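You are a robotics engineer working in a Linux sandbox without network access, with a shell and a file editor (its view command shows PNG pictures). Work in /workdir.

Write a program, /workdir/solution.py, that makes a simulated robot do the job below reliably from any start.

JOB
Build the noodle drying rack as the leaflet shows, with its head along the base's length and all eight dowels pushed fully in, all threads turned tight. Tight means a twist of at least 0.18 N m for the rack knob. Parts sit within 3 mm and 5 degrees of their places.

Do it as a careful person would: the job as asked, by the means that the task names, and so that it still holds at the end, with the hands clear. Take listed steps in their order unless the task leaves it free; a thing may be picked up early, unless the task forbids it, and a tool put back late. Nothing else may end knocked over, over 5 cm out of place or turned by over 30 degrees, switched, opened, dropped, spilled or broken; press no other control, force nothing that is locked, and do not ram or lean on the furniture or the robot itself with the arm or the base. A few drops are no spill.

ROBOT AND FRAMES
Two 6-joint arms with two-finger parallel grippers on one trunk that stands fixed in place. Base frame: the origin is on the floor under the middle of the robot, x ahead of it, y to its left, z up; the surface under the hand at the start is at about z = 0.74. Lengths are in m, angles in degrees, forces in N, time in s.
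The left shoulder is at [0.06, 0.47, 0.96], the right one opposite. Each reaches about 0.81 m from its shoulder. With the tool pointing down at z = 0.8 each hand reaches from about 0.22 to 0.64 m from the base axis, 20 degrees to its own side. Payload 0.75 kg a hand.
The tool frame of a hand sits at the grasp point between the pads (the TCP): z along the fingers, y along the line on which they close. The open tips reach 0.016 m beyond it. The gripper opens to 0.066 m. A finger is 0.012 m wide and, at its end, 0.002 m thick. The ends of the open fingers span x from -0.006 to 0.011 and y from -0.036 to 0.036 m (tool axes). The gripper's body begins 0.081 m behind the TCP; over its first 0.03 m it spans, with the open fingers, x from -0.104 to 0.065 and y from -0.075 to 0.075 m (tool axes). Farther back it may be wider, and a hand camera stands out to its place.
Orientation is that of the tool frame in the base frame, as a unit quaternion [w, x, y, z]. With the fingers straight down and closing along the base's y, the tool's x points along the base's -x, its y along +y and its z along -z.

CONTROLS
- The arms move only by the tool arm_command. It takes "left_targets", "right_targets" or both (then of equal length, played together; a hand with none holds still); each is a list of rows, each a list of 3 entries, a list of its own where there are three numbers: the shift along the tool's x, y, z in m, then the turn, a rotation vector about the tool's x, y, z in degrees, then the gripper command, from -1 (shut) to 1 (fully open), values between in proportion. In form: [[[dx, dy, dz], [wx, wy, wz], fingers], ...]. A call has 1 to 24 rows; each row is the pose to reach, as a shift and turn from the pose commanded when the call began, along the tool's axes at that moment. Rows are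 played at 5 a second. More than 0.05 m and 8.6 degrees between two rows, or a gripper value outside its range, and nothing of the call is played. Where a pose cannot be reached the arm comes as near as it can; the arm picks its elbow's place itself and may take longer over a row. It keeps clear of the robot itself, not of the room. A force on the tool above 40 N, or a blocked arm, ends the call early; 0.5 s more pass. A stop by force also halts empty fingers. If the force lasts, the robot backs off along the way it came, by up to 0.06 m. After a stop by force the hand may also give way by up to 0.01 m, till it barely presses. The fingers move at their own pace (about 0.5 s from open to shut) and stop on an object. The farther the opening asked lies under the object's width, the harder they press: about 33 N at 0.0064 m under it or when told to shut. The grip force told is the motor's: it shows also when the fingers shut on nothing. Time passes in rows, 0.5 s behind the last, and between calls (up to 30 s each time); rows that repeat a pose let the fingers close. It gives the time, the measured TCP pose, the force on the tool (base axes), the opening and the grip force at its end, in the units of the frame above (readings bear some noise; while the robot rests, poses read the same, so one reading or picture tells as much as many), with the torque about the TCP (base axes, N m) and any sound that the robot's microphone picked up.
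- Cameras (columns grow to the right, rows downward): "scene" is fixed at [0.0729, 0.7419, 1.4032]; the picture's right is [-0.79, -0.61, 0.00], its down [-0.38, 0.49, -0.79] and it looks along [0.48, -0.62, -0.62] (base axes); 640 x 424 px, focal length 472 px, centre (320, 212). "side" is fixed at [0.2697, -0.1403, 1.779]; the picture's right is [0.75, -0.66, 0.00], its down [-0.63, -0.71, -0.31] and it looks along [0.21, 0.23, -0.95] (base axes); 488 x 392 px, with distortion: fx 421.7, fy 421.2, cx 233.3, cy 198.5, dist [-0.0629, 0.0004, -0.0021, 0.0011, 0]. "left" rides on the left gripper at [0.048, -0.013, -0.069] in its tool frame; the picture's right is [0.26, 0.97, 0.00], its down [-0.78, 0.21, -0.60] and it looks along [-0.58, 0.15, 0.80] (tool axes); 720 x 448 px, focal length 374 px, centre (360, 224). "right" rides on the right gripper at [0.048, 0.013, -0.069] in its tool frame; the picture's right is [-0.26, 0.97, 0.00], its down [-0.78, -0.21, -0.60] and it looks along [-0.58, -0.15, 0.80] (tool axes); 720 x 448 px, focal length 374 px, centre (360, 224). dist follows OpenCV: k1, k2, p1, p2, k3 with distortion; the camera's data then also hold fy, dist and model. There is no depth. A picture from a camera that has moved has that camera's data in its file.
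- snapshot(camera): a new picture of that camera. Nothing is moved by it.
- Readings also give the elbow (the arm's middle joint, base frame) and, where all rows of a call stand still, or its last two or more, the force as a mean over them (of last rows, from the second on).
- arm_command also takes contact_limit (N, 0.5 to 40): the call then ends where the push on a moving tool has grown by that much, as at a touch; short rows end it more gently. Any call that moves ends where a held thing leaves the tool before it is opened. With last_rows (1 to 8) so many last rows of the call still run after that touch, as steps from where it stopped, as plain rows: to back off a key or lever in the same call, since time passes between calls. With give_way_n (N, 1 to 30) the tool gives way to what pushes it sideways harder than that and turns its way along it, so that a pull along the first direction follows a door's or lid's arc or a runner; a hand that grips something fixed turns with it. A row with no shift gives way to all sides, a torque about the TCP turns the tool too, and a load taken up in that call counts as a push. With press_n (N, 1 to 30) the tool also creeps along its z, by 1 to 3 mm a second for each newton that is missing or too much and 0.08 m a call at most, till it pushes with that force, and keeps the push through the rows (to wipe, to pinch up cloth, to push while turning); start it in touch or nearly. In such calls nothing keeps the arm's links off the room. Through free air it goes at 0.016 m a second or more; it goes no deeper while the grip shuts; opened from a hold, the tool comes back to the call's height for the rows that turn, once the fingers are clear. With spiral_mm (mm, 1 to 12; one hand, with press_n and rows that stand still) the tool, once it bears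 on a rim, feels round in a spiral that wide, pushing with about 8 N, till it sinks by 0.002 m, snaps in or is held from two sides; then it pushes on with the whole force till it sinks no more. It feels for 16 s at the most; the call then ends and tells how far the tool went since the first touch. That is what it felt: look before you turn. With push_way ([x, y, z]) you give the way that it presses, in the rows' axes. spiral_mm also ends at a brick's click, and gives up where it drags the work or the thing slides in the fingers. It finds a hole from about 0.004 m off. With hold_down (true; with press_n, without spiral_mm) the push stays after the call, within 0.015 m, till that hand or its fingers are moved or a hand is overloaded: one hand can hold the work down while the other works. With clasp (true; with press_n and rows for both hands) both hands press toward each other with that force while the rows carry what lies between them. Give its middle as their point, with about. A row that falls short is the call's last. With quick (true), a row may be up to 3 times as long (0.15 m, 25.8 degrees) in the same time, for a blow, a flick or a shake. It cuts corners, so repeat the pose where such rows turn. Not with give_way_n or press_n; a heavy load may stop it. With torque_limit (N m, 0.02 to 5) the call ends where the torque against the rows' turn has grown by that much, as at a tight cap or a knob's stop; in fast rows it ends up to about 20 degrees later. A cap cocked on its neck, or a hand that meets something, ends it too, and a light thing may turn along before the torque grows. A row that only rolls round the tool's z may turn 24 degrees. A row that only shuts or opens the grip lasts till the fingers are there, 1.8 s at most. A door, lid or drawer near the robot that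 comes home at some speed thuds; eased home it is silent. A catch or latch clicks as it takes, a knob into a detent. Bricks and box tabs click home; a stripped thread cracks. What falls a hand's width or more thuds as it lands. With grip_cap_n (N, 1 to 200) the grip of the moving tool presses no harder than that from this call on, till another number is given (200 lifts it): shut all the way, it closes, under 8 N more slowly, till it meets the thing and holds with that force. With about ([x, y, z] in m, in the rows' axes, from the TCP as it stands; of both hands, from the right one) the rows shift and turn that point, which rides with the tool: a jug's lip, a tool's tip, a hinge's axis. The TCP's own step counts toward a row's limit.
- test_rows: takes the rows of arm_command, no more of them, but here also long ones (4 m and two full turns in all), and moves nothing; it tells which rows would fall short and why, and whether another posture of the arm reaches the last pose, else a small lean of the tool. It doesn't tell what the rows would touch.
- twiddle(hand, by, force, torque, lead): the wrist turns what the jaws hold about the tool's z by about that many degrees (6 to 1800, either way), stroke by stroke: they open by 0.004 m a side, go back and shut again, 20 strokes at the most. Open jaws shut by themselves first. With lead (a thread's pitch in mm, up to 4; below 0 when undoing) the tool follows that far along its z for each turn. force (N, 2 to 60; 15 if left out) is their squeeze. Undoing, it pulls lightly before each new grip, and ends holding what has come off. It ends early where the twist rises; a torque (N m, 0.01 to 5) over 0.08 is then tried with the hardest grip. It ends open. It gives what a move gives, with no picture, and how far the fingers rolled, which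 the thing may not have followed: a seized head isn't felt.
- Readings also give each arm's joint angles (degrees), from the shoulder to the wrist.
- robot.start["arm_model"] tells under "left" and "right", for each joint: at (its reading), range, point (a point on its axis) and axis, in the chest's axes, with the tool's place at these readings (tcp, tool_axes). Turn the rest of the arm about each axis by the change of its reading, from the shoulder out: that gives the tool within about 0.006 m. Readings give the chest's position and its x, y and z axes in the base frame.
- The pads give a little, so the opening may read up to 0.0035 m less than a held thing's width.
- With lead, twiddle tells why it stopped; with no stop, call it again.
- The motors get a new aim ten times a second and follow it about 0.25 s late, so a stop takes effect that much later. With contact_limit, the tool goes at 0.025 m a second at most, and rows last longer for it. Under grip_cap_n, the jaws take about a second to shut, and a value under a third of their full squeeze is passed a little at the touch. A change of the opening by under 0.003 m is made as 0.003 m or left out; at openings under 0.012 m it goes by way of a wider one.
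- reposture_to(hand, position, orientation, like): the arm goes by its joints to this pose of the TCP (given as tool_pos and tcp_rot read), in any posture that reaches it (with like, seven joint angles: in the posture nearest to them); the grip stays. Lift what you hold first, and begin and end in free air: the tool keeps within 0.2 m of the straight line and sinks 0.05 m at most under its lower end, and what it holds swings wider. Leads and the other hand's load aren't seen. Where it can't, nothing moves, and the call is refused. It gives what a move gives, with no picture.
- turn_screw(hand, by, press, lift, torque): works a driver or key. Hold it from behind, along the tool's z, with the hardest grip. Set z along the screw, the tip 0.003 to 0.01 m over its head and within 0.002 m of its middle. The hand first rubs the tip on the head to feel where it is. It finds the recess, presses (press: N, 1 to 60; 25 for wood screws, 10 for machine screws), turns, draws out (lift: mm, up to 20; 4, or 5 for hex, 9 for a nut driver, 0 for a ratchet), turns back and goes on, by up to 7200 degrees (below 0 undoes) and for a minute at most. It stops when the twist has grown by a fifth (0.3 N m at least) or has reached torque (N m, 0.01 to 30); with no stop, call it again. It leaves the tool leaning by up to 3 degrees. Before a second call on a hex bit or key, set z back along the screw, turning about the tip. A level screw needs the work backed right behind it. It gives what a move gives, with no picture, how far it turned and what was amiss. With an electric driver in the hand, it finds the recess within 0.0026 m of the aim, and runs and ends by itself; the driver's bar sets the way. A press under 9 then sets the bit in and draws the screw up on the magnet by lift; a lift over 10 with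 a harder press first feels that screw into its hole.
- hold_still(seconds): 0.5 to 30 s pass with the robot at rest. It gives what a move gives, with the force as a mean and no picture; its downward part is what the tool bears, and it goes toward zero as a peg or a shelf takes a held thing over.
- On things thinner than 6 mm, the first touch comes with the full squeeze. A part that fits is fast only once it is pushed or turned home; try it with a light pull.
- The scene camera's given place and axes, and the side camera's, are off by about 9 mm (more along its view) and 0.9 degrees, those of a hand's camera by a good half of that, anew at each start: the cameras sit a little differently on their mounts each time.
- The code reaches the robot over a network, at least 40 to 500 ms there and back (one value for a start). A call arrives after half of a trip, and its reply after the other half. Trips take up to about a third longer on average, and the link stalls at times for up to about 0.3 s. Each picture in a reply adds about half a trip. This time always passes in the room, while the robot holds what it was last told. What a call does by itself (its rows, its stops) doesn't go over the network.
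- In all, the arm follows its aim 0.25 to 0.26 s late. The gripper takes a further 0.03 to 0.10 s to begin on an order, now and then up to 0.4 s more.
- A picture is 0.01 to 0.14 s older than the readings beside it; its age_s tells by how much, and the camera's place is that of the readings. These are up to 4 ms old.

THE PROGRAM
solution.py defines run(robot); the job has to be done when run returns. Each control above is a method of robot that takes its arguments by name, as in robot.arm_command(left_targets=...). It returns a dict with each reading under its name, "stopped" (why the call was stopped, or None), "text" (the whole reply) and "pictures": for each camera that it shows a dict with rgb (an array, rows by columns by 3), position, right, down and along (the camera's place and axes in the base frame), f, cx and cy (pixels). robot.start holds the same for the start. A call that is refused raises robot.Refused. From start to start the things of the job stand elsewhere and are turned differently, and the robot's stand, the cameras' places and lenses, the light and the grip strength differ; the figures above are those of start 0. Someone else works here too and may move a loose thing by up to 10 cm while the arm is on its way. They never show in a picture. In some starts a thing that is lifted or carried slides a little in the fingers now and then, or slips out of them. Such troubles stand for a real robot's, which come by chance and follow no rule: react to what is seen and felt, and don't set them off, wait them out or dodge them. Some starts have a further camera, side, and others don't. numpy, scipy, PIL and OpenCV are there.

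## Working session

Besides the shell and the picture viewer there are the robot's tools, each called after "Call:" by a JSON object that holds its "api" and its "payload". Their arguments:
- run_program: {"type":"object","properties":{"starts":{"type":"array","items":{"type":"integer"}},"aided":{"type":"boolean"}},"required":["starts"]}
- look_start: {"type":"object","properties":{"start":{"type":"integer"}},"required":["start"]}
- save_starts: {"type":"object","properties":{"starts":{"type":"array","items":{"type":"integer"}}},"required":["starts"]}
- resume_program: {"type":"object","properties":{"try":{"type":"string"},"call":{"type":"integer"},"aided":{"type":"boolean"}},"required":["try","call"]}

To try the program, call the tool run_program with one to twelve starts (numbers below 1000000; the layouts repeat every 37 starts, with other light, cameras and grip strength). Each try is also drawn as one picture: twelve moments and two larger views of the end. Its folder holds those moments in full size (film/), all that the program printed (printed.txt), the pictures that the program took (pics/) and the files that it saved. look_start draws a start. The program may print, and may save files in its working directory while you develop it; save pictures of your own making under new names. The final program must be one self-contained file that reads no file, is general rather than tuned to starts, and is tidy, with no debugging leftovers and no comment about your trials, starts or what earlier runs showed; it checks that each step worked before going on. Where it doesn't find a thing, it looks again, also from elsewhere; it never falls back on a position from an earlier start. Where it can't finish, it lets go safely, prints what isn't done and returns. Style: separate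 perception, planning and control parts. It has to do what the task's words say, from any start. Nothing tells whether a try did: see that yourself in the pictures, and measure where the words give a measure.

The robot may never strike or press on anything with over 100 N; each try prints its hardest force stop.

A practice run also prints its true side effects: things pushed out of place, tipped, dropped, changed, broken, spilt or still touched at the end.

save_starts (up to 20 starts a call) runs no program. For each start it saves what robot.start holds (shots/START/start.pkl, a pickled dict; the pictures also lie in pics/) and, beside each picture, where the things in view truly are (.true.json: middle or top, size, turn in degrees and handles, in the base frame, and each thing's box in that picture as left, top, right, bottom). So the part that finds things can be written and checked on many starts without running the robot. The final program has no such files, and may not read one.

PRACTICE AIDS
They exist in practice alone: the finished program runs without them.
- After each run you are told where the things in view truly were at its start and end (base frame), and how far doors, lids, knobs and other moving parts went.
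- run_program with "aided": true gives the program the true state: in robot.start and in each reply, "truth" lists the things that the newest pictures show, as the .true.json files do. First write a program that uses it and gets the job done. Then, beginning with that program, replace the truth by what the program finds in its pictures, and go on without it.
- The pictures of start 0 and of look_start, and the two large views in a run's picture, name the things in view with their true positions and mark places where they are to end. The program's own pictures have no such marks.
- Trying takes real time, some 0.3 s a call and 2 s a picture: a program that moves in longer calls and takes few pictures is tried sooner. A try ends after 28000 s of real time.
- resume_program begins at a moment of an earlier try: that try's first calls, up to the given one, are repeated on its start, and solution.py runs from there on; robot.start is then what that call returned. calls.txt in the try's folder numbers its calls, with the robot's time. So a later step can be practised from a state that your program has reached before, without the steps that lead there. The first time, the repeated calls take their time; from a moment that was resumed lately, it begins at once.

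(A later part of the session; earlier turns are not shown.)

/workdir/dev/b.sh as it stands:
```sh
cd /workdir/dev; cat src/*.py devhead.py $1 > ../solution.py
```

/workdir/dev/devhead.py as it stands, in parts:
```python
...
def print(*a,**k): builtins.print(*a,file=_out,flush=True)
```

```bash
cd /workdir/dev; cat devhead.py e3.py off.py dl.py dv.py mont.py; ls ../runs/026_start0 | head -80
```

```text
# ---- development only
import pickle
np.set_printoptions(precision=2,suppress=True,linewidth=200)
LOG=[]
_call=Link.call
def _logged(self,name,**a):
    r=_call(self,name,**a)
    LOG.append((name,a,{k:v for k,v in r.items() if k!='pictures'}))
    return r
Link.call=_logged
def truth(link,name):
    for _,_,r in LOG[::-1]+[(0,0,link.robot.start)]:
        if 'truth' in r:
            t=[x for x in r['truth'] if x['name']==name]
            if t: return t
def brief(r):
    keep=[l for l in r['text'].split('\n') if not any(l.startswith(k) for k in('t:','left_','right_','chest','left joints','right joints','truth'))]
    return f"t={r.get('t')} stopped={r['stopped']} "+' | '.join(keep)[:400]
import builtins
_out=open('out.txt','w')
def say(*a): builtins.print(*a)
def print(*a,**k): builtins.print(*a,file=_out,flush=True)
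import os,time,traceback
CFG=eval(open('/workdir/dev/cfg.txt').read())
SH={x.name:x for x in World.COUNTS}; TN={'base':'rack base','post':'rack post','head':'rack head','knob':'rack knob'}
CALL0=[0]; MEAS=[]
def n(): return CALL0[0]+len(LOG)
def wstate(W): return [(t.name,t.T,t.local,t.holder and t.holder.side,t in W.fitted,t in W.lost) for t in W.things]
def tr(thing):
    r=LOG[-1][2].get('truth',[]) if LOG else []
    for _,_,r in LOG[::-1][:6]:
        c=[x for x in r.get('truth',[]) if x['name']==TN.get(thing.name,thing.name)]
        if c:
            x=min(c,key=lambda x:norm(np.array(x['centre'])-thing.T[:3,3]))
            if norm(np.array(x['centre'])-thing.T[:3,3])<.025: return np.array(x['centre'])
_view=Camera.view
def view(self):
    v=_view(self); v.n=n(); v.tag=f'{n():04d}_{self.arm.side}'
    pickle.dump((cv2.imencode('.png',np.clip(v.rgb,0,255).astype(np.uint8))[1],v.f,v.centre,v.motors,self.arm.gap(),self.arm.side),open(f'view_{v.n}.pkl','wb')); return v
Camera.view=view
_measure=measure
def measure(world,views,things,hands=()):
    B=_measure(world,views,things,hands)
    pickle.dump((wstate(world),[(v.n,v.T) for v in views],[world.things.index(t) for t in things],[T for _,T in hands],{a.side:(a.offsets,a.mount,a.gap(),a.tool()) for a in world.arms}),open(f'meas_{n()}.pkl','wb'))
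    out=[]
    for t,b in list(zip(things,B))[:2]:
        d=difference(b.T,t.T); out.append(f'{t.name} {b.matched}/{b.shown} d={(d[:3]*1000).round(1)} {norm(d[3:]):.1f}deg')
    if len(things)==2 and tr(things[0]) is not None and tr(things[1]) is not None: out.append(f'relerr {(1000*(B[1].T[:3,3]-B[0].T[:3,3]-tr(things[1])+tr(things[0]))).round(1)}')
    print(f'   [{n()}] measure',*out); return B
_command=command
def command(aims,**o):
    try: _command(aims,**o)
    except Stopped as e: print(f'   [{n()}] STOP',e); raise
def wrapm(cls,name,fmt):
    f=getattr(cls,name)
    def g(*a,**k):
        n0=n(); r=f(*a,**k); print(f'   [{n0}-{n()}] {name}',fmt(r,*a)); return r
    setattr(cls,name,g)
wrapm(Job,'take',lambda r,j,g:f'{g.thing.name} {g.arm.side} cost {g.cost:.1f} gap {g.arm.gap()}')
wrapm(Job,'advance',lambda r,j,p,s,short:f'{r} want {short*1000:.0f} got {np.array(s.offset(p.T))*1000}')
wrapm(Job,'inspect',lambda r,*a:r and np.array(r)*1000)
wrapm(Job,'set_aside',lambda r,j,t,*a:f'{t.name} {t.T[:3,3]}')
wrapm(Job,'slide',lambda r,j,g,w:f'{g.arm.side} {w[-1,:2,3]} {yaw_of(w[-1]):.0f} -> {j.world.one(BASE).T[:2,3]} {yaw_of(j.world.one(BASE).T):.0f}')
wrapm(Job,'line_up',lambda r,j,p,s,l:np.array(s.offset(p.T))*1000)
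_fm=find_missing
def find_missing(world,views):
    _fm(world,views); print(f'   [{n()}] find_missing: still',{s.name:world.missing(s) for s in world.COUNTS if world.missing(s)})
    pickle.dump((wstate(world),[(v.n,v.T) for v in views],[],[],{a.side:(a.offsets,a.mount,a.gap(),a.tool()) for a in world.arms}),open(f'find_{n()}.pkl','wb'))
_drag=drag
def drag(arm,tools):
    _drag(arm,tools); r=arm.link.call('snapshot',camera='scene'); print('   drag end',arm.short_of(tools[-1])*1000,[(x['name'],x['centre'],x['yaw'],x['tilt']) for x in r.get('truth',[]) if x['name'] in('rack base','rack post')])
_press=press_between
def press_between(a,b,way,*k):
    global command
    c=command; T=[a.tool(),b.tool()]; R=np.array([way,np.cross(EZ,way),EZ])
    def cc(aims,**o):
        c(aims,**o)
        if CFG.get('press'): print('      ',*[np.r_[R@difference(x.tool(),t)[:3]*1000,norm(difference(x.tool(),t)[3:]),way@x.reading('contact_force')].round(1) for x,t in zip((a,b),T)])
    command=cc
    try: _press(a,b,way,*k)
    finally: command=c
    print(f'   [{n()}] press',k,*[(R@difference(x.tool(),t)[:3]*1000).round(1) for x,t in zip((a,b),T)])
_roll=Arm.roll
def roll(self,angle,**o):
    try: _roll(self,angle,**o)
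    finally:
        if angle!=-150: print(f'      roll {angle:.1f} at {self.motors()[5]:.1f} gap {self.gap()}',LOG[-1][2].get(self.side+'_ft_torque'))
Arm.roll=roll
_cal=calibrate
def calibrate(arms,S):
    r=_cal(arms,S); print('   calibrate',len(S),np.percentile(r,[50,90,100])); return r
def run(robot):
    first=0
    if 'arm_model' not in robot.start:
        st0,first,CALL0[0],arms,ws=pickle.load(open(CFG['resume'],'rb')); now=robot.start; robot.start={**now,**st0}
    else: st0={k:robot.start[k] for k in('arm_model','chest position')}
    J=Job(robot); W=J.world; A={a.side:a for a in J.arms}
    if first:
        for a,x in zip(J.arms,arms): a.offsets,a.mount,a.aim,a.trim,a.opening,J.cameras[a].casts,J.overviews[a]=x
        for name,T,local,h,fitted,lost in ws:
            t=Thing(SH[name],local); t.holder=A.get(h); W.things.append(t); W.fitted+=[t]*fitted; W.lost+=[t]*lost
    steps=J.steps; t0=time.time()
    def logged():
        for i,(name,step) in enumerate(steps()):
            if i<first: continue
            pickle.dump((st0,i,n(),[(a.offsets,a.mount,a.aim,a.trim,a.opening,J.cameras[a].casts,J.overviews[a]) for a in J.arms],wstate(W)),open(f'state_{i}.pkl','wb'))
            if i>CFG.get('last',99): return
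            print(f'== {i} {name} call {n()} t={J.arms[0].link.readings["t"]} real {time.time()-t0:.0f}')
            yield name,step
    J.steps=logged
    try: J.run()
    except Exception: print(traceback.format_exc()); say('CRASH')
    pickle.dump((st0,LOG),open('log.pkl','wb'))
    say(f'calls {n()} real {time.time()-t0:.0f}',*[l.strip()[:90]+' |' for l in open('out.txt') if l[0] not in ' ='][-8:])
# offline run of the planner: perfect arms, true places
exec(open("/workdir/dev/dl.py").read())
import traceback
class Sim(Arm):
    def anchor(s): s.aim=s.q
    def motors(s): return s.q
    def gap(s): return s.g
    def aim_for(s,q,*a): return q
    def grips(s,w): s.g=w; return True
    def send(s,aims,**o):
        N[0]+=1; N[1]+=len(s.spaced(aims)); s.q=s.aim=aims[-1]
        if s.opening: s.g=s.opening
def offline(s):
    global Arm,measure,press_between,twist_tight,N
    st=start(s); R=FakeRobot(st); Arm=Sim; J=Job(R); W=J.world; N=[0,0]; log=[]
    for a in J.arms: a.q=np.array(st[a.side+'_joint angles'])[Kinematics.USED]; a.g=FULL_GAP; a.anchor(); J.cameras[a].view=lambda:0
    W.things=LAY[s]=[Thing(SH[n],T) for n,T in LAYOUTS[s]]
    W.fitted.append(W.one(BASE))
    def measure(world,views,things,hands=()):
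        B=[Body(t.shape,t.T,np.eye(6)) for t in things]
        for b in B: b.matched=b.shown=50
        return B
    press_between=lambda a,b,way,travel,most:a.glide(shifted(a.tool(),way*(travel-.008)))
    twist_tight=lambda *a:0
    J.survey=J.park_all
    sa,sl,tk=J.set_aside,J.slide,J.take
    J.set_aside=lambda t,*a:(log.append('aside:'+t.name),sa(t,*a))
    J.slide=lambda g,w:(log.append(f'slide{g.arm.side[0]}({w[-1,0,3]:.2f},{w[-1,1,3]:.2f},{wrap(yaw_of(w[-1]),180):.0f};{wrap(yaw_of(w[-1])-yaw_of(w[0])):.0f})'),sl(g,w))
    J.take=lambda g:(log.append(f'{g.thing.name[0]}{g.arm.side[0].upper()}{g.cost:.0f}'),tk(g))
    t0=time.time()
    try:
        for name,step in J.steps(): step()
    except Trouble as e:
        log.append(f'FAIL {name}: {e}')
        if len(sys.argv)==2:
            tb=sys.exc_info()[2]; ex=[]
            while tb:
                f=tb.tb_frame; print(f.f_code.co_name,tb.tb_lineno,end=' > '); tb=tb.tb_next
                if f.f_code.co_name=='plan_route': L=f.f_locals; ex=[(L['arm'],L['goal'])]; print(L['start'],L['goal'],L['ends'])
            plot(W,ex)
    print(s,*log,N,f'{time.time()-t0:.0f}s',flush=True)
    return J
SH={x.name:x for x in World.COUNTS}; LAY={}
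LAYOUTS=pickle.load(open('/workdir/dev/layouts.pkl','rb'))
if __name__=='__main__':
    for s in (map(int,sys.argv[1:]) if sys.argv[1:] else range(37)): offline(s)
import pickle,json,glob,time,sys
for _f in sorted(glob.glob('/workdir/dev/src/*.py')): exec(compile(open(_f).read(),_f,'exec'))
np.set_printoptions(precision=3,suppress=True,linewidth=200)
def start(s): return pickle.load(open(f'/workdir/shots/{s}/start.pkl','rb'))
def things(s):
    out={}
    for f in glob.glob(f'/workdir/shots/{s}/pics/*.true.json'):
        for t in json.load(open(f))['things']: out[(t['name'],tuple(t['centre']))]=t
    D={}
    for (n,_),t in out.items(): D.setdefault(n,[]).append(t)
    return D
class FakeRobot:
    class Refused(Exception): pass
    def __init__(s,st): s.start=st
def plot(W,extra=(),name='m'):
    S=900; top=np.full((700,1300,3),255,np.uint8); side=np.full((600,1300,3),255,np.uint8)
    def ball(c,r,col):
        cv2.circle(top,(int(650-c[1]*S),int(700-c[0]*S)),max(1,int(r*S)),col,1); cv2.circle(side,(int(650-c[1]*S),int(590-(c[2]-.74)*S)),max(1,int(r*S)),col,1)
    for t in W.things:
        for lo,hi in t.shape.boxes:
            P=apply(t.T,np.where(SIGNS>0,hi,lo))
            for im,Q in((top,np.c_[650-P[:,1]*S,700-P[:,0]*S]),(side,np.c_[650-P[:,1]*S,590-(P[:,2]-.74)*S])): cv2.polylines(im,[cv2.convexHull(Q.astype(np.int32))],True,(0,120,0) if t.shape is not LEAFLET else (200,200,200),1)
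    for (a,q),col in zip([(a,a.joints()) for a in W.arms]+list(extra),[(255,0,0),(0,0,255),(0,160,255),(200,0,200)]):
        for c,r in zip(*a.kin.balls(q,hand_balls(a.gap(),a.side))): ball(c,r,col)
    cv2.imwrite(f'/workdir/v/{name}.jpg',cv2.resize(np.vstack([top,side]),None,fx=.7,fy=.7,interpolation=cv2.INTER_AREA))
from dl import *
from mont import mont
class ReplayLink:
    def __init__(s,st): s.robot=FakeRobot(st); s.readings=st; s.pic=None
    def call(s,name,camera): return {'pictures':{camera:s.pic}}
def load022(s):
    LOG,pics,moves,st=pickle.load(open(f'/workdir/runs/022_start{s}/log.pkl','rb'))
    link=ReplayLink(st); A={h:Arm(link,h) for h in('left','right')}; C={c:Camera(A[c]) for c in A}; V=[]
    for tag,c,p,r in pics:
        if c not in A: continue
        link.pic=p; link.readings=r; v=C[c].view(); v.tag=tag; v.name=c; V.append(v)
    return A,V,C
def true_things(s):
    D=things(s); out=[]
    for n,sh,off in(('rack base',BASE,90),('rack post',POST,180),('rack head',HEAD,90),('rack knob',KNOB,0),('dowel',DOWEL,0),('dowel rest',REST,0),('leaflet',LEAFLET,90)):
        for t in D.get(n,[]):
            T=level(*t['centre'],t['yaw']+off)
            if sh is LEAFLET: T=T@pose(p=(-.096,0,-.133))
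            out.append(Thing(sh,T))
    return out
def draw(view,bodies,scenery=(),scale=1.5,reach=3):
    im=cv2.resize(np.clip(view.rgb,0,255).astype(np.uint8)[:,:,::-1],None,fx=scale,fy=scale,interpolation=cv2.INTER_CUBIC)
    scene=[(b.shape,b.T) for b in bodies]+list(scenery)
    for b in bodies:
        P,N,mode,*k=visible_edges(view,b.shape,b.T,scene)
        if not len(P): continue
        uv=view.project(P); off,sure=find_edges(view,uv,N,mode,*k,reach)
        for p,o,su,m in zip(uv,off,sure,mode):
            c=(255,0,0) if su<.23 else (0,0,255) if abs(o)>1.5 else [(0,255,0),(0,255,255),(255,255,0)][m]
            cv2.circle(im,tuple(((p+0.5)*scale*16-8).astype(int)),18,c,-1,cv2.LINE_AA,4)
    return im
import sys,cv2,numpy as np
def mont(files,out,cols=3,scale=1.0,labels=None):
    ims=[]
    for i,f in enumerate(files):
        im=cv2.imread(f) if isinstance(f,str) else f.copy()
        if scale!=1: im=cv2.resize(im,None,fx=scale,fy=scale,interpolation=cv2.INTER_AREA if scale<1 else cv2.INTER_CUBIC)
        lab=labels[i] if labels else (f.split('/')[-1][:-4] if isinstance(f,str) else str(i))
        cv2.putText(im,lab,(4,16),0,0.5,(0,255,255),1,cv2.LINE_AA); ims.append(im)
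    H=max(i.shape[0] for i in ims);W=max(i.shape[1] for i in ims)
    ims=[np.pad(i,((0,H-i.shape[0]),(0,W-i.shape[1]),(0,0))) for i in ims]
    cols=min(cols,len(ims))
    while len(ims)%cols: ims.append(np.zeros_like(ims[0]))
    cv2.imwrite(out,np.vstack([np.hstack(ims[i:i+cols]) for i in range(0,len(ims),cols)]),[cv2.IMWRITE_JPEG_QUALITY,92])
if __name__=='__main__':
    mont(sys.argv[3:],'/workdir/v/m.jpg',int(sys.argv[1]),float(sys.argv[2]))
calls.txt
film
film.png
find_50.pkl
log.pkl
meas_111.pkl
meas_128.pkl
meas_131.pkl
meas_149.pkl
meas_151.pkl
meas_168.pkl
meas_171.pkl
meas_190.pkl
meas_193.pkl
meas_211.pkl
meas_213.pkl
meas_225.pkl
meas_233.pkl
meas_237.pkl
meas_250.pkl
meas_261.pkl
meas_264.pkl
meas_315.pkl
meas_325.pkl
meas_330.pkl
meas_332.pkl
meas_357.pkl
meas_53.pkl
meas_66.pkl
meas_77.pkl
meas_81.pkl
meas_96.pkl
out.txt
pics
printed.txt
solution.py
state_0.pkl
state_1.pkl
state_2.pkl
state_3.pkl
state_4.pkl
state_5.pkl
state_6.pkl
state_7.pkl
state_8.pkl
view_10.pkl
view_111.pkl
view_12.pkl
view_126.pkl
view_128.pkl
view_131.pkl
view_14.pkl
view_146.pkl
view_149.pkl
view_151.pkl
view_16.pkl
view_166.pkl
view_168.pkl
view_171.pkl
view_18.pkl
view_188.pkl
view_190.pkl
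view_193.pkl
view_20.pkl
view_209.pkl
view_211.pkl
view_213.pkl
view_22.pkl
view_222.pkl
view_224.pkl
view_225.pkl
view_232.pkl
view_233.pkl
view_237.pkl
view_24.pkl
view_246.pkl
view_249.pkl
view_250.pkl
view_260.pkl
view_261.pkl
```

```bash
cd /workdir; cat runs/026_start0/out.txt | cut -c1-200; cat runs/026_start0/printed.txt
```

```text
== 0 looking over the table call 0 t=0.0 real 0
   calibrate 12 [0.93 1.36 1.86]
   calibrate 12 [0.97 1.25 1.72]
   [50] find_missing: still {}
   calibrate 23 [1.08 2.13 3.42]
== 1 finding all parts call 50 t=108.1 real 72
== 2 the post into the base call 50 t=108.1 real 72
   [53] measure post 54/79 d=[-0.1 -0.8 -0.2] 0.3deg
   [50-58] take post left cost 0.7 gap 0.0292
   [66] measure base 204/237 d=[-0.6  0.8  0.7] 0.3deg post 167/199 d=[-0.4  0.1  0.7] 1.0deg relerr [ 0.3 -1.2  1.3]
   [58-70] line_up [29.31  0.2 ]
   [70-71] advance True want 19 got [20.    1.16]
   [71-72] advance True want -3 got [1.34 1.01]
   [77] measure base 80/100 d=[ 0.9 -0.6  0.4] 0.2deg post 158/160 d=[0.4 0.2 0.1] 0.8deg relerr [ 0.1 -0.7  1. ]
   [77-77] inspect [1.03 0.38]
== 3 the base within reach call 77 t=173.6 real 117
   [81] measure head 78/95 d=[-0.6  0.3  0.6] 0.2deg
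   [77-87] take head right cost 0.7 gap 0.0513
   [77-93] set_aside head [ 0.38 -0.3   0.76]
   [96] measure knob 41/50 d=[0.2 0.8 0.5] 0.1deg
   [93-103] take knob left cost 0.7 gap 0.0345
   [93-109] set_aside knob [0.3  0.21 0.75]
   [111] measure post 100/102 d=[ 0.  -0.3  0.4] 0.3deg base 46/46 d=[-0.9  0.  -0.7] 0.3deg relerr [-0.8  0.7 -1.1]
   drag end [-1.24 -0.13  0.26] [('rack base', [0.367, -0.058, 0.757], -136.0, 1), ('rack post', [0.364, -0.061, 0.874], -46.0, 2)]
   [128] measure base 251/262 d=[-10.3  13.2  -0. ] 7.5deg post 95/110 d=[-10.7  12.9   1.4] 4.8deg relerr [-0.4 -0.2  1.4]
   [109-128] slide left [ 0.38 -0.07] -38 -> [ 0.37 -0.05] -46
   [131] measure post 100/108 d=[2.3 1.1 2.7] 0.8deg base 48/48 d=[0.8 0.9 1.3] 0.4deg relerr [-1.5 -0.3 -1.4]
   drag end [ 1.33 -0.34  0.76] [('rack base', [0.363, -0.089, 0.757], -96.0, 0), ('rack post', [0.362, -0.089, 0.865], -5.0, 0)]
   [149] measure base 196/263 d=[-0.9  0.5 -0.3] 5.9deg post 137/142 d=[-0.3 -0.4  1.7] 3.7deg relerr [ 0.6 -0.9  2. ]
   [128-149] slide right [ 0.37 -0.08] 0 -> [ 0.37 -0.08] -6
   [151] measure post 98/106 d=[0.8 1.8 3.4] 0.4deg base 53/53 d=[0.2 0.5 0.7] 0.4deg relerr [-0.6 -1.3 -2.7]
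   drag end [ 0.37 -0.5  -0.41] [('rack base', [0.364, -0.09, 0.757], -94.0, 0), ('rack post', [0.364, -0.09, 0.865], -3.0, 0)]
   [168] measure base 294/307 d=[ 0.2 -3.1 -0.9] 3.8deg post 113/123 d=[ 0.2 -2.9  0.4] 2.2deg relerr [0.  0.2 1.3]
   [149-168] slide right [ 0.37 -0.08] -0 -> [ 0.37 -0.09] -4
   [171] measure post 97/107 d=[0.4 3.1 2.8] 0.6deg base 50/50 d=[-0.5  0.9  0.7] 0.4deg relerr [-0.9 -2.2 -2.1]
   drag end [ 0.45 -0.35  0.41] [('rack base', [0.364, -0.091, 0.757], -94.0, 0), ('rack post', [0.364, -0.091, 0.865], -3.0, 0)]
   [190] measure base 300/302 d=[ 0.2 -3.7 -1.7] 3.1deg post 113/121 d=[ 0.2 -4.7  0.1] 2.0deg relerr [-0.  -1.   1.8]
   [168-190] slide right [ 0.37 -0.08] -0 -> [ 0.37 -0.09] -3
   [193] measure post 96/107 d=[0.6 3.3 2.8] 0.5deg base 47/47 d=[-0.1  1.   1. ] 0.3deg relerr [-0.8 -2.4 -1.9]
   drag end [ 0.23 -0.58 -0.25] [('rack base', [0.364, -0.09, 0.757], -93.0, 0), ('rack post', [0.364, -0.09, 0.866], -2.0, 0)]
   [211] measure base 174/194 d=[ 0.8 -4.5 -0.8] 2.6deg post 73/78 d=[ 0.9 -4.3  0.3] 3.0deg relerr [0.1 0.2 1.1]
   [190-211] slide right [ 0.37 -0.08] 0 -> [ 0.37 -0.09] -3
== 4 the head onto the post call 211 t=480.7 real 323
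   [213] measure head 94/94 d=[0.3 0.3 0.2] 0.3deg
   [211-219] take head right cost 0.6 gap 0.0515
   [225] measure post 88/97 d=[ 0.1 -0.2  0.6] 0.2deg head 257/264 d=[0.5 0.3 0.3] 0.6deg relerr [ 0.4  0.1 -0.2]
   [219-226] line_up [33.63  0.43]
   [226-227] advance True want 22 got [20.25  0.35]
   [227-228] advance True want -3 got [1.2  0.25]
   [233] measure post 12/13 d=[-0.1  0.5  0. ] 1.0deg head 222/234 d=[-1.4  1.1  0.1] 0.4deg relerr [-0.8  0.8  0.3]
   [233-233] inspect [1.26 1.35]
== 5 the knob onto the stud call 233 t=525.7 real 359
   [237] measure knob 48/61 d=[0.9 0.8 0.9] 0.1deg
   [233-243] take knob left cost 2.0 gap 0.0345
   [250] measure head 229/354 d=[-1.   1.5  1. ] 0.9deg knob 103/133 d=[ 0.2 -0.4  0.9] 0.4deg relerr [ 0.1 -0.1  0.5]
   [243-254] line_up [9.79 0.39]
   [254-255] advance True want 0 got [0.97 0.68]
   [255-256] advance True want -3 got [0.85 0.52]
   [261] measure head 128/170 d=[ 0.6 -1.1  0.5] 0.2deg knob 110/127 d=[ 0.4 -1.   0.1] 0.2deg relerr [ 0.2 -0.2  0.4]
   [261-261] inspect [0.42 0.16]
== 6 the knob tight call 261 t=585.2 real 409
   [264] measure head 37/39 d=[-0.2  0.1 -0.1] 0.1deg
      roll 140.0 at 139.7 gap 0.0322 [-0.17, 0.24, 0.04]
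      roll 140.0 at 139.5 gap 0.0329 [0.19, 0.02, 0.05]
      roll 140.0 at 139.7 gap 0.0324 [0.3, -0.31, 0.04]
      roll 140.0 at 139.6 gap 0.0347 [-0.06, -0.02, 0.07]
      roll 140.0 at 139.7 gap 0.0322 [0.04, 0.15, 0.09]
      roll 140.0 at 139.7 gap 0.0345 [-0.16, 0.27, 0.06]
      roll 140.0 at 139.7 gap 0.0334 [-0.07, -0.03, 0.06]
      roll 140.0 at 139.7 gap 0.0338 [-0.14, 0.23, 0.07]
   [306] STOP a move was stopped: stopped in row 10 (right hand): the torque grew by the amount asked; the commanded pose is now the measured one
      roll 140.0 at 19.3 gap 0.0329 [0.38, -0.08, -0.02]
      roll 22.3 at 21.3 gap 0.0329 [0.34, 0.02, 0.18]
      roll 24.3 at 22.1 gap 0.0329 [0.25, -0.06, 0.61]
      roll 22.1 at 21.7 gap 0.0329 [0.09, -0.14, 0.15]
== 7 dowel 1 into the left side call 312 t=704.2 real 514
   [315] measure dowel 57/57 d=[-0.4  2.7  1. ] 0.1deg dowel rest 39/40 d=[-0.5  0.1 -0.4] 0.3deg
   [312-321] take dowel left cost 0.5 gap 0.0108
   [325] measure head 33/33 d=[ 0.  -0.  -0.1] 0.9deg dowel 55/64 d=[-0.1 -0.7 -1.5] 0.5deg relerr [-1.3  3.8  0.3]
   [321-327] line_up [27.69  0.55]
   [327-328] advance True want 16 got [15.31  0.76]
   [330] measure head 32/32 d=[ 0.2 -0.  -0.2] 0.7deg dowel 43/49 d=[ 0.  -0.  -0.1] 0.3deg relerr [-1.   3.9  0.6]
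   [330-330] inspect [16.32  0.71]
   [332] measure head 81/93 d=[-0.1  0.5  0.8] 0.2deg
       [ 2.1 -1.8  0.4  0.3 -7.1] [-1.1 -0.6  0.3  0.2  3.6]
       [  7.8  -2.8   0.4   0.4 -14.2] [-1.4 -0.6  0.7  0.2  4. ]
       [ 10.8   0.9  -0.8   0.2 -18.1] [0.6 0.6 0.4 0.2 6.6]
       [ 11.4   0.6  -0.5   0.2 -19.4] [1.3 1.  0.3 0.4 8.6]
       [ 10.9   0.3  -0.3   0.3 -25.7] [ 1.1  0.9  0.5  0.3 10.2]
       [ 10.9   0.4  -0.5   0.5 -14.7] [ 1.2  1.   0.6  0.3 16.3]
       [ 11.2   1.1  -1.3   0.4 -11.1] [ 0.5  0.5  1.4  0.5 14.4]
       [ 12.5  -0.1  -1.    0.2 -30.8] [-0.   0.4  1.2  0.3 15.9]
       [ 15.6  -0.   -0.6   0.4 -13.6] [-0.1  0.2  1.2  0.3 16.2]
       [ 17.8  -0.8   0.1   0.4 -33.1] [-0.1 -0.2  0.7  0.4 15.6]
       [ 20.3  -1.    0.3   0.3 -34.1] [-0.3 -0.3  0.7  0.2 18.8]
       [ 22.9  -1.    0.3   0.2 -31.5] [-0.3 -0.4  0.6  0.1 17.7]
       [ 25.8  -1.4   0.5   0.2 -34.3] [-0.4 -0.4  0.6  0.2 19.8]
       [25.9  1.8 -1.3  0.3 11.5] [-0.5 -0.4  0.6  0.2 -1.3]
   [351] press (np.float64(0.02432286283299606), 22) [25.9  1.8 -1.3] [-0.5 -0.4  0.6]
   [357] measure head 38/51 d=[-0.7  0.4  0. ] 1.1deg dowel 74/75 d=[-0.8  2.3 -1. ] 0.7deg relerr [-1.6 -0.5  0.7]
   [357-357] inspect [0.15 1.72]
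The rack is built.
calls 357 real 586 The rack is built. |
```

View /workdir/runs/026_start0/film.png

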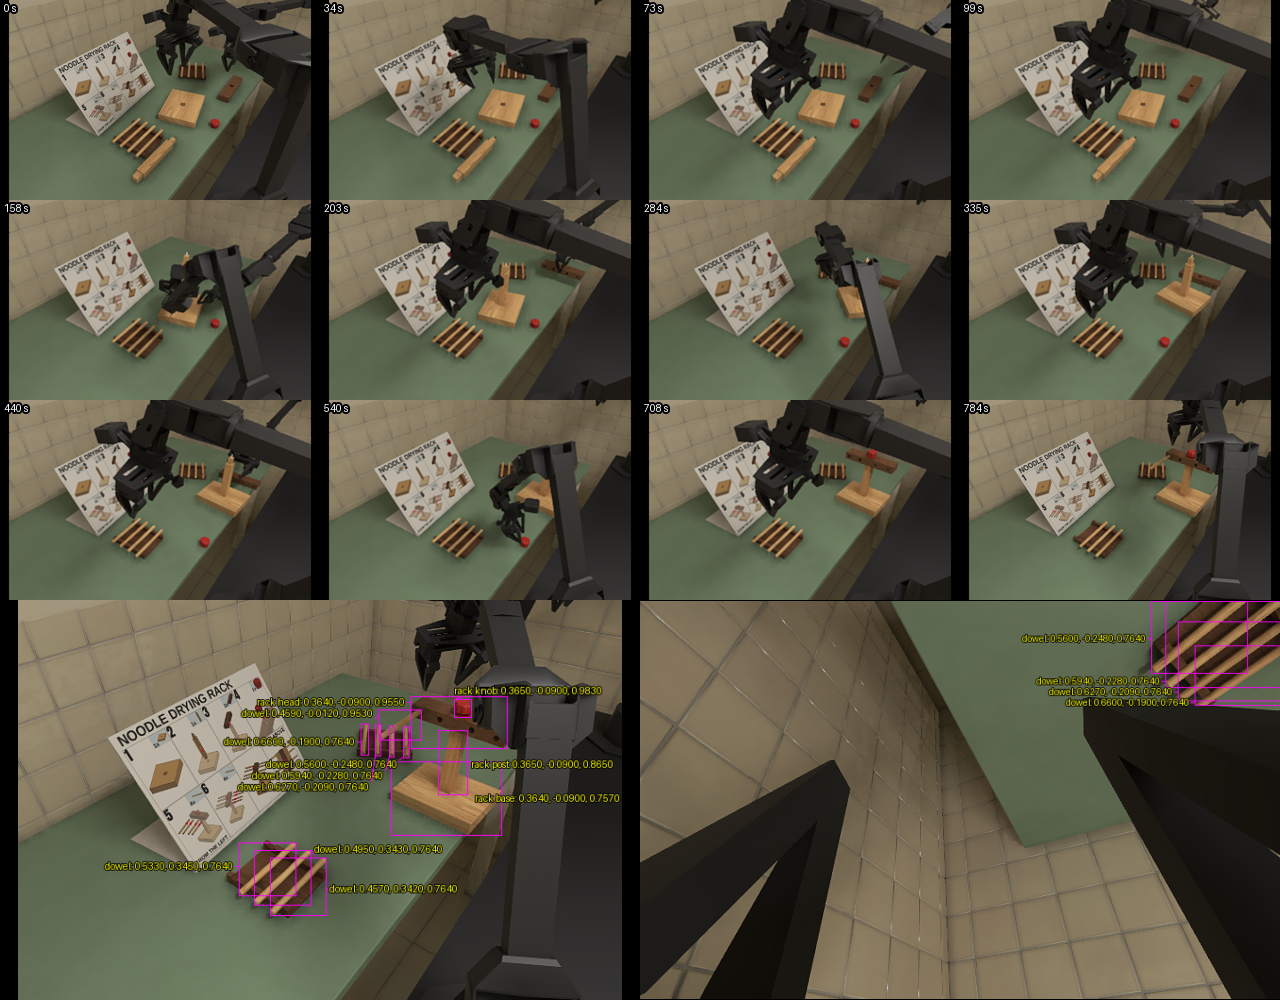

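```bash
cd /workdir; ls v | head -30; ls runs/026_start0/film; python3 -c "
import cv2,glob
f=sorted(glob.glob('runs/026_start0/film/*'))
im=cv2.imread(f[6]); print(im.shape)
im=cv2.imread('start0/pics/000_scene.png'); print(im.shape)
"
ls runs/026_start0/pics | head -50
```

```text
a.jpg
a.png
left.jpg
m.jpg
right.jpg
scene.jpg
side.jpg
00_0s.png
01_34s.png
02_73s.png
03_99s.png
04_158s.png
05_203s.png
06_284s.png
07_335s.png
08_440s.png
09_540s.png
10_708s.png
11_784s.png
(400, 640, 3)
(424, 640, 3)
000_left.json
000_left.png
000_right.json
000_right.png
000_scene.json
000_scene.png
000_side.json
000_side.png
007_left.json
007_left.png
010_left.json
010_left.png
012_left.json
012_left.png
015_left.json
015_left.png
017_left.json
017_left.png
020_left.json
020_left.png
023_left.json
023_left.png
025_left.json
025_left.png
028_left.json
028_left.png
031_left.json
031_left.png
035_left.json
035_left.png
039_right.json
039_right.png
042_right.json
042_right.png
044_right.json
044_right.png
047_right.json
047_right.png
049_right.json
049_right.png
052_right.json
052_right.png
054_right.json
054_right.png
057_right.json
057_right.png
061_right.json
061_right.png
065_right.json
065_right.png
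```

```bash
cd /workdir; python3 -c "
import cv2,glob,numpy as np
im=cv2.imread('runs/026_start0/film/06_284s.png')
src=np.float32([[50,140],[236,66],[314,178],[141,280]])
src=np.float32([[92,126],[236,62],[312,178],[150,278]])
H=cv2.getPerspectiveTransform(src,np.float32([[50,50],[1050,50],[1050,750],[50,750]]))
cv2.imwrite('v/m.jpg',cv2.warpPerspective(im,H,(1100,820),flags=cv2.INTER_CUBIC))
"
```

```text
(no output)
```

View /workdir/v/m.jpg

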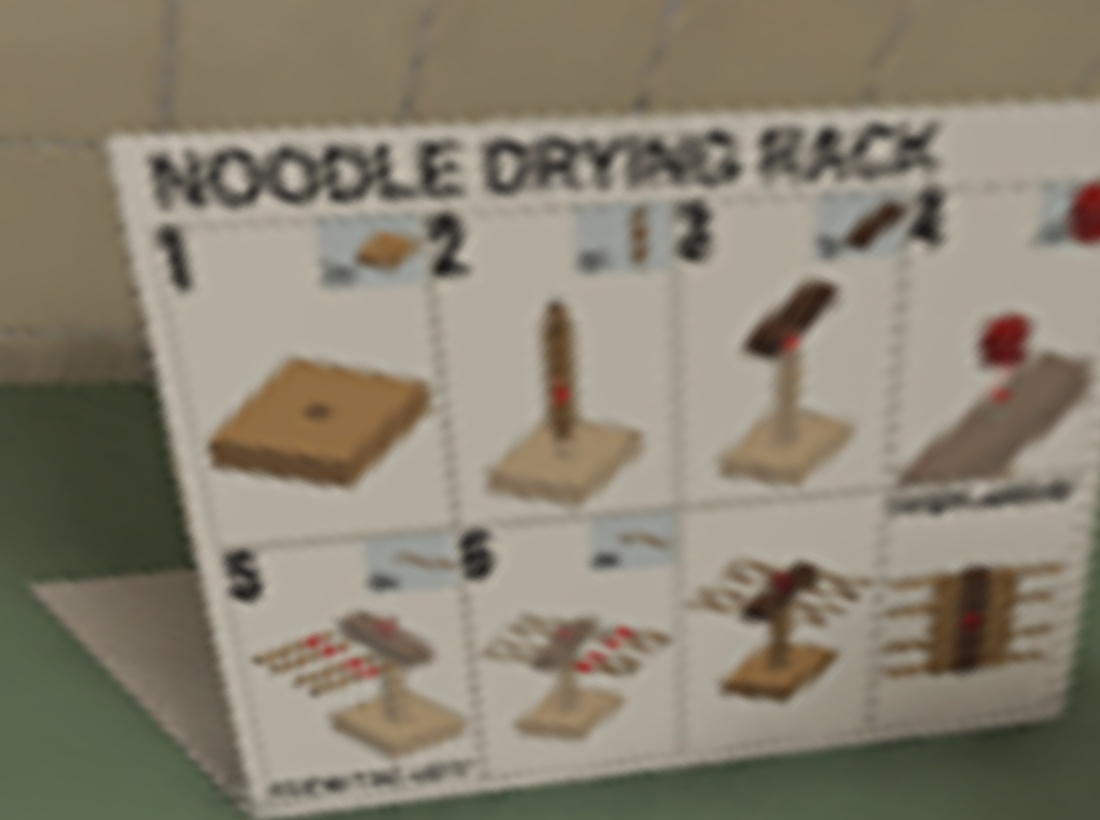

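```bash
cd /workdir/dev; echo "dict(press=1,resume='/workdir/runs/026_start0/state_8.pkl')" > cfg.txt; sh b.sh e3.py; tail -3 ../runs/026_start0/calls.txt | cut -c1-200
```

```text
355 780.7 s arm_command
356 784.1 s arm_command
357 784.2 s snapshot
```

Call:
{"api": "resume_program", "payload": {"try": "026_start0", "call": 357, "aided": true}}

```text
start 0: the program ran to its end; ended at 1191 s after 180 calls; force stops 1, the hardest at 40 N; side effects: none; picture: runs/027_start0/film.png
truly, at the start (base frame, m): rack base middle [0.478, 0.086, 0.757], turned -163.0 degrees; rack post middle [0.399, 0.37, 0.755], turned 90.0 degrees; rack head middle [0.366, -0.191, 0.755], turned 4.0 degrees; dowel middle [0.456, 0.342, 0.764], turned -88.0 degrees; dowel middle [0.494, 0.343, 0.764], turned -88.0 degrees; dowel middle [0.532, 0.345, 0.764], turned -88.0 degrees; dowel middle [0.57, 0.346, 0.764], turned -88.0 degrees; dowel middle [0.56, -0.248, 0.764], turned -60.0 degrees; dowel middle [0.594, -0.228, 0.764], turned -60.0 degrees; dowel middle [0.627, -0.209, 0.764], turned -60.0 degrees; dowel middle [0.66, -0.19, 0.764], turned -60.0 degrees; rack knob middle [0.314, 0.091, 0.753], turned 6.0 degrees; dowel rest middle [0.512, 0.344, 0.751], turned -88.0 degrees; dowel rest middle [0.61, -0.219, 0.751], turned -60.0 degrees
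truly, at the end (base frame, m): rack base middle [0.457, -0.058, 0.757], turned -91.0 degrees; rack post middle [0.457, -0.058, 0.865], turned -1.0 degrees; rack head middle [0.457, -0.058, 0.955], turned -91.0 degrees; dowel middle [0.457, 0.342, 0.764], turned -88.0 degrees; dowel middle [0.495, 0.343, 0.764], turned -88.0 degrees; dowel middle [0.533, 0.345, 0.764], turned -88.0 degrees; dowel middle [0.548, 0.024, 0.953], turned -92.0 degrees; dowel middle [0.56, -0.248, 0.764], turned -60.0 degrees; dowel middle [0.594, -0.228, 0.764], turned -60.0 degrees; dowel middle [0.627, -0.209, 0.764], turned -60.0 degrees; dowel middle [0.66, -0.19, 0.764], turned -60.0 degrees; rack knob middle [0.457, -0.058, 0.983], turned 156.0 degrees; dowel rest middle [0.61, -0.219, 0.751], turned -60.0 degrees; dowel rest middle [0.513, 0.344, 0.751], turned -88.0 degrees
calls 180 real 248 looking over the table: the base is not to be seen | looking over the table: the base is not to be seen | looking over the table: the pictures of the base do not agree | looking over the table: a move was stopped: stopped in row 3 (left hand): the force on the | looking over the table: the pictures of the base do not agree | Not done: looking over the table and all that follows it. |
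```

```bash
cd /workdir/dev; sed -i "s/    if 'arm_model' not in robot.start:/    if CFG.get('resume') and robot.start['t']>0:/" e3.py; sh b.sh e3.py
```

```text
(no output)
```

Call:
{"api": "resume_program", "payload": {"try": "026_start0", "call": 357, "aided": true}}

```text
start 0: the program ran to its end; ended at 1360 s after 333 calls; force stops 0; side effects: none; picture: runs/028_start0/film.png
truly, at the start (base frame, m): rack base middle [0.478, 0.086, 0.757], turned -163.0 degrees; rack post middle [0.399, 0.37, 0.755], turned 90.0 degrees; rack head middle [0.366, -0.191, 0.755], turned 4.0 degrees; dowel middle [0.456, 0.342, 0.764], turned -88.0 degrees; dowel middle [0.494, 0.343, 0.764], turned -88.0 degrees; dowel middle [0.532, 0.345, 0.764], turned -88.0 degrees; dowel middle [0.57, 0.346, 0.764], turned -88.0 degrees; dowel middle [0.56, -0.248, 0.764], turned -60.0 degrees; dowel middle [0.594, -0.228, 0.764], turned -60.0 degrees; dowel middle [0.627, -0.209, 0.764], turned -60.0 degrees; dowel middle [0.66, -0.19, 0.764], turned -60.0 degrees; rack knob middle [0.314, 0.091, 0.753], turned 6.0 degrees; dowel rest middle [0.512, 0.344, 0.751], turned -88.0 degrees; dowel rest middle [0.61, -0.219, 0.751], turned -60.0 degrees
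truly, at the end (base frame, m): rack base middle [0.364, -0.09, 0.757], turned -93.0 degrees; rack post middle [0.365, -0.09, 0.865], turned -3.0 degrees; rack head middle [0.364, -0.09, 0.955], turned -93.0 degrees; dowel middle [0.282, -0.002, 0.953], turned -94.0 degrees; dowel middle [0.406, -0.009, 0.953], turned -94.0 degrees; dowel middle [0.335, -0.005, 0.953], turned -95.0 degrees; dowel middle [0.459, -0.012, 0.953], turned -95.0 degrees; dowel middle [0.448, -0.178, 0.953], turned 87.0 degrees; dowel middle [0.396, -0.176, 0.953], turned -93.0 degrees; dowel middle [0.324, -0.171, 0.953], turned -93.0 degrees; dowel middle [0.659, -0.19, 0.764], turned -60.0 degrees; rack knob middle [0.365, -0.09, 0.983], turned 153.0 degrees; dowel rest middle [0.517, 0.344, 0.751], turned -88.0 degrees
calls 690 real 540 dowel 2 into the right side: the dowel missed its hole | dowel 3 into the right side: the dowel missed its hole | dowel 4 into the right side: there is no free spot for the dowel | dowel 4 into the right side: there is no free spot for the dowel | dowel 4 into the right side: there is no free spot for the dowel | dowel 4 into the right side: there is no free spot for the dowel | dowel 4 into the right side: there is no free spot for the dowel | Not done: dowel 4 into the right side and all that follows it. |
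```

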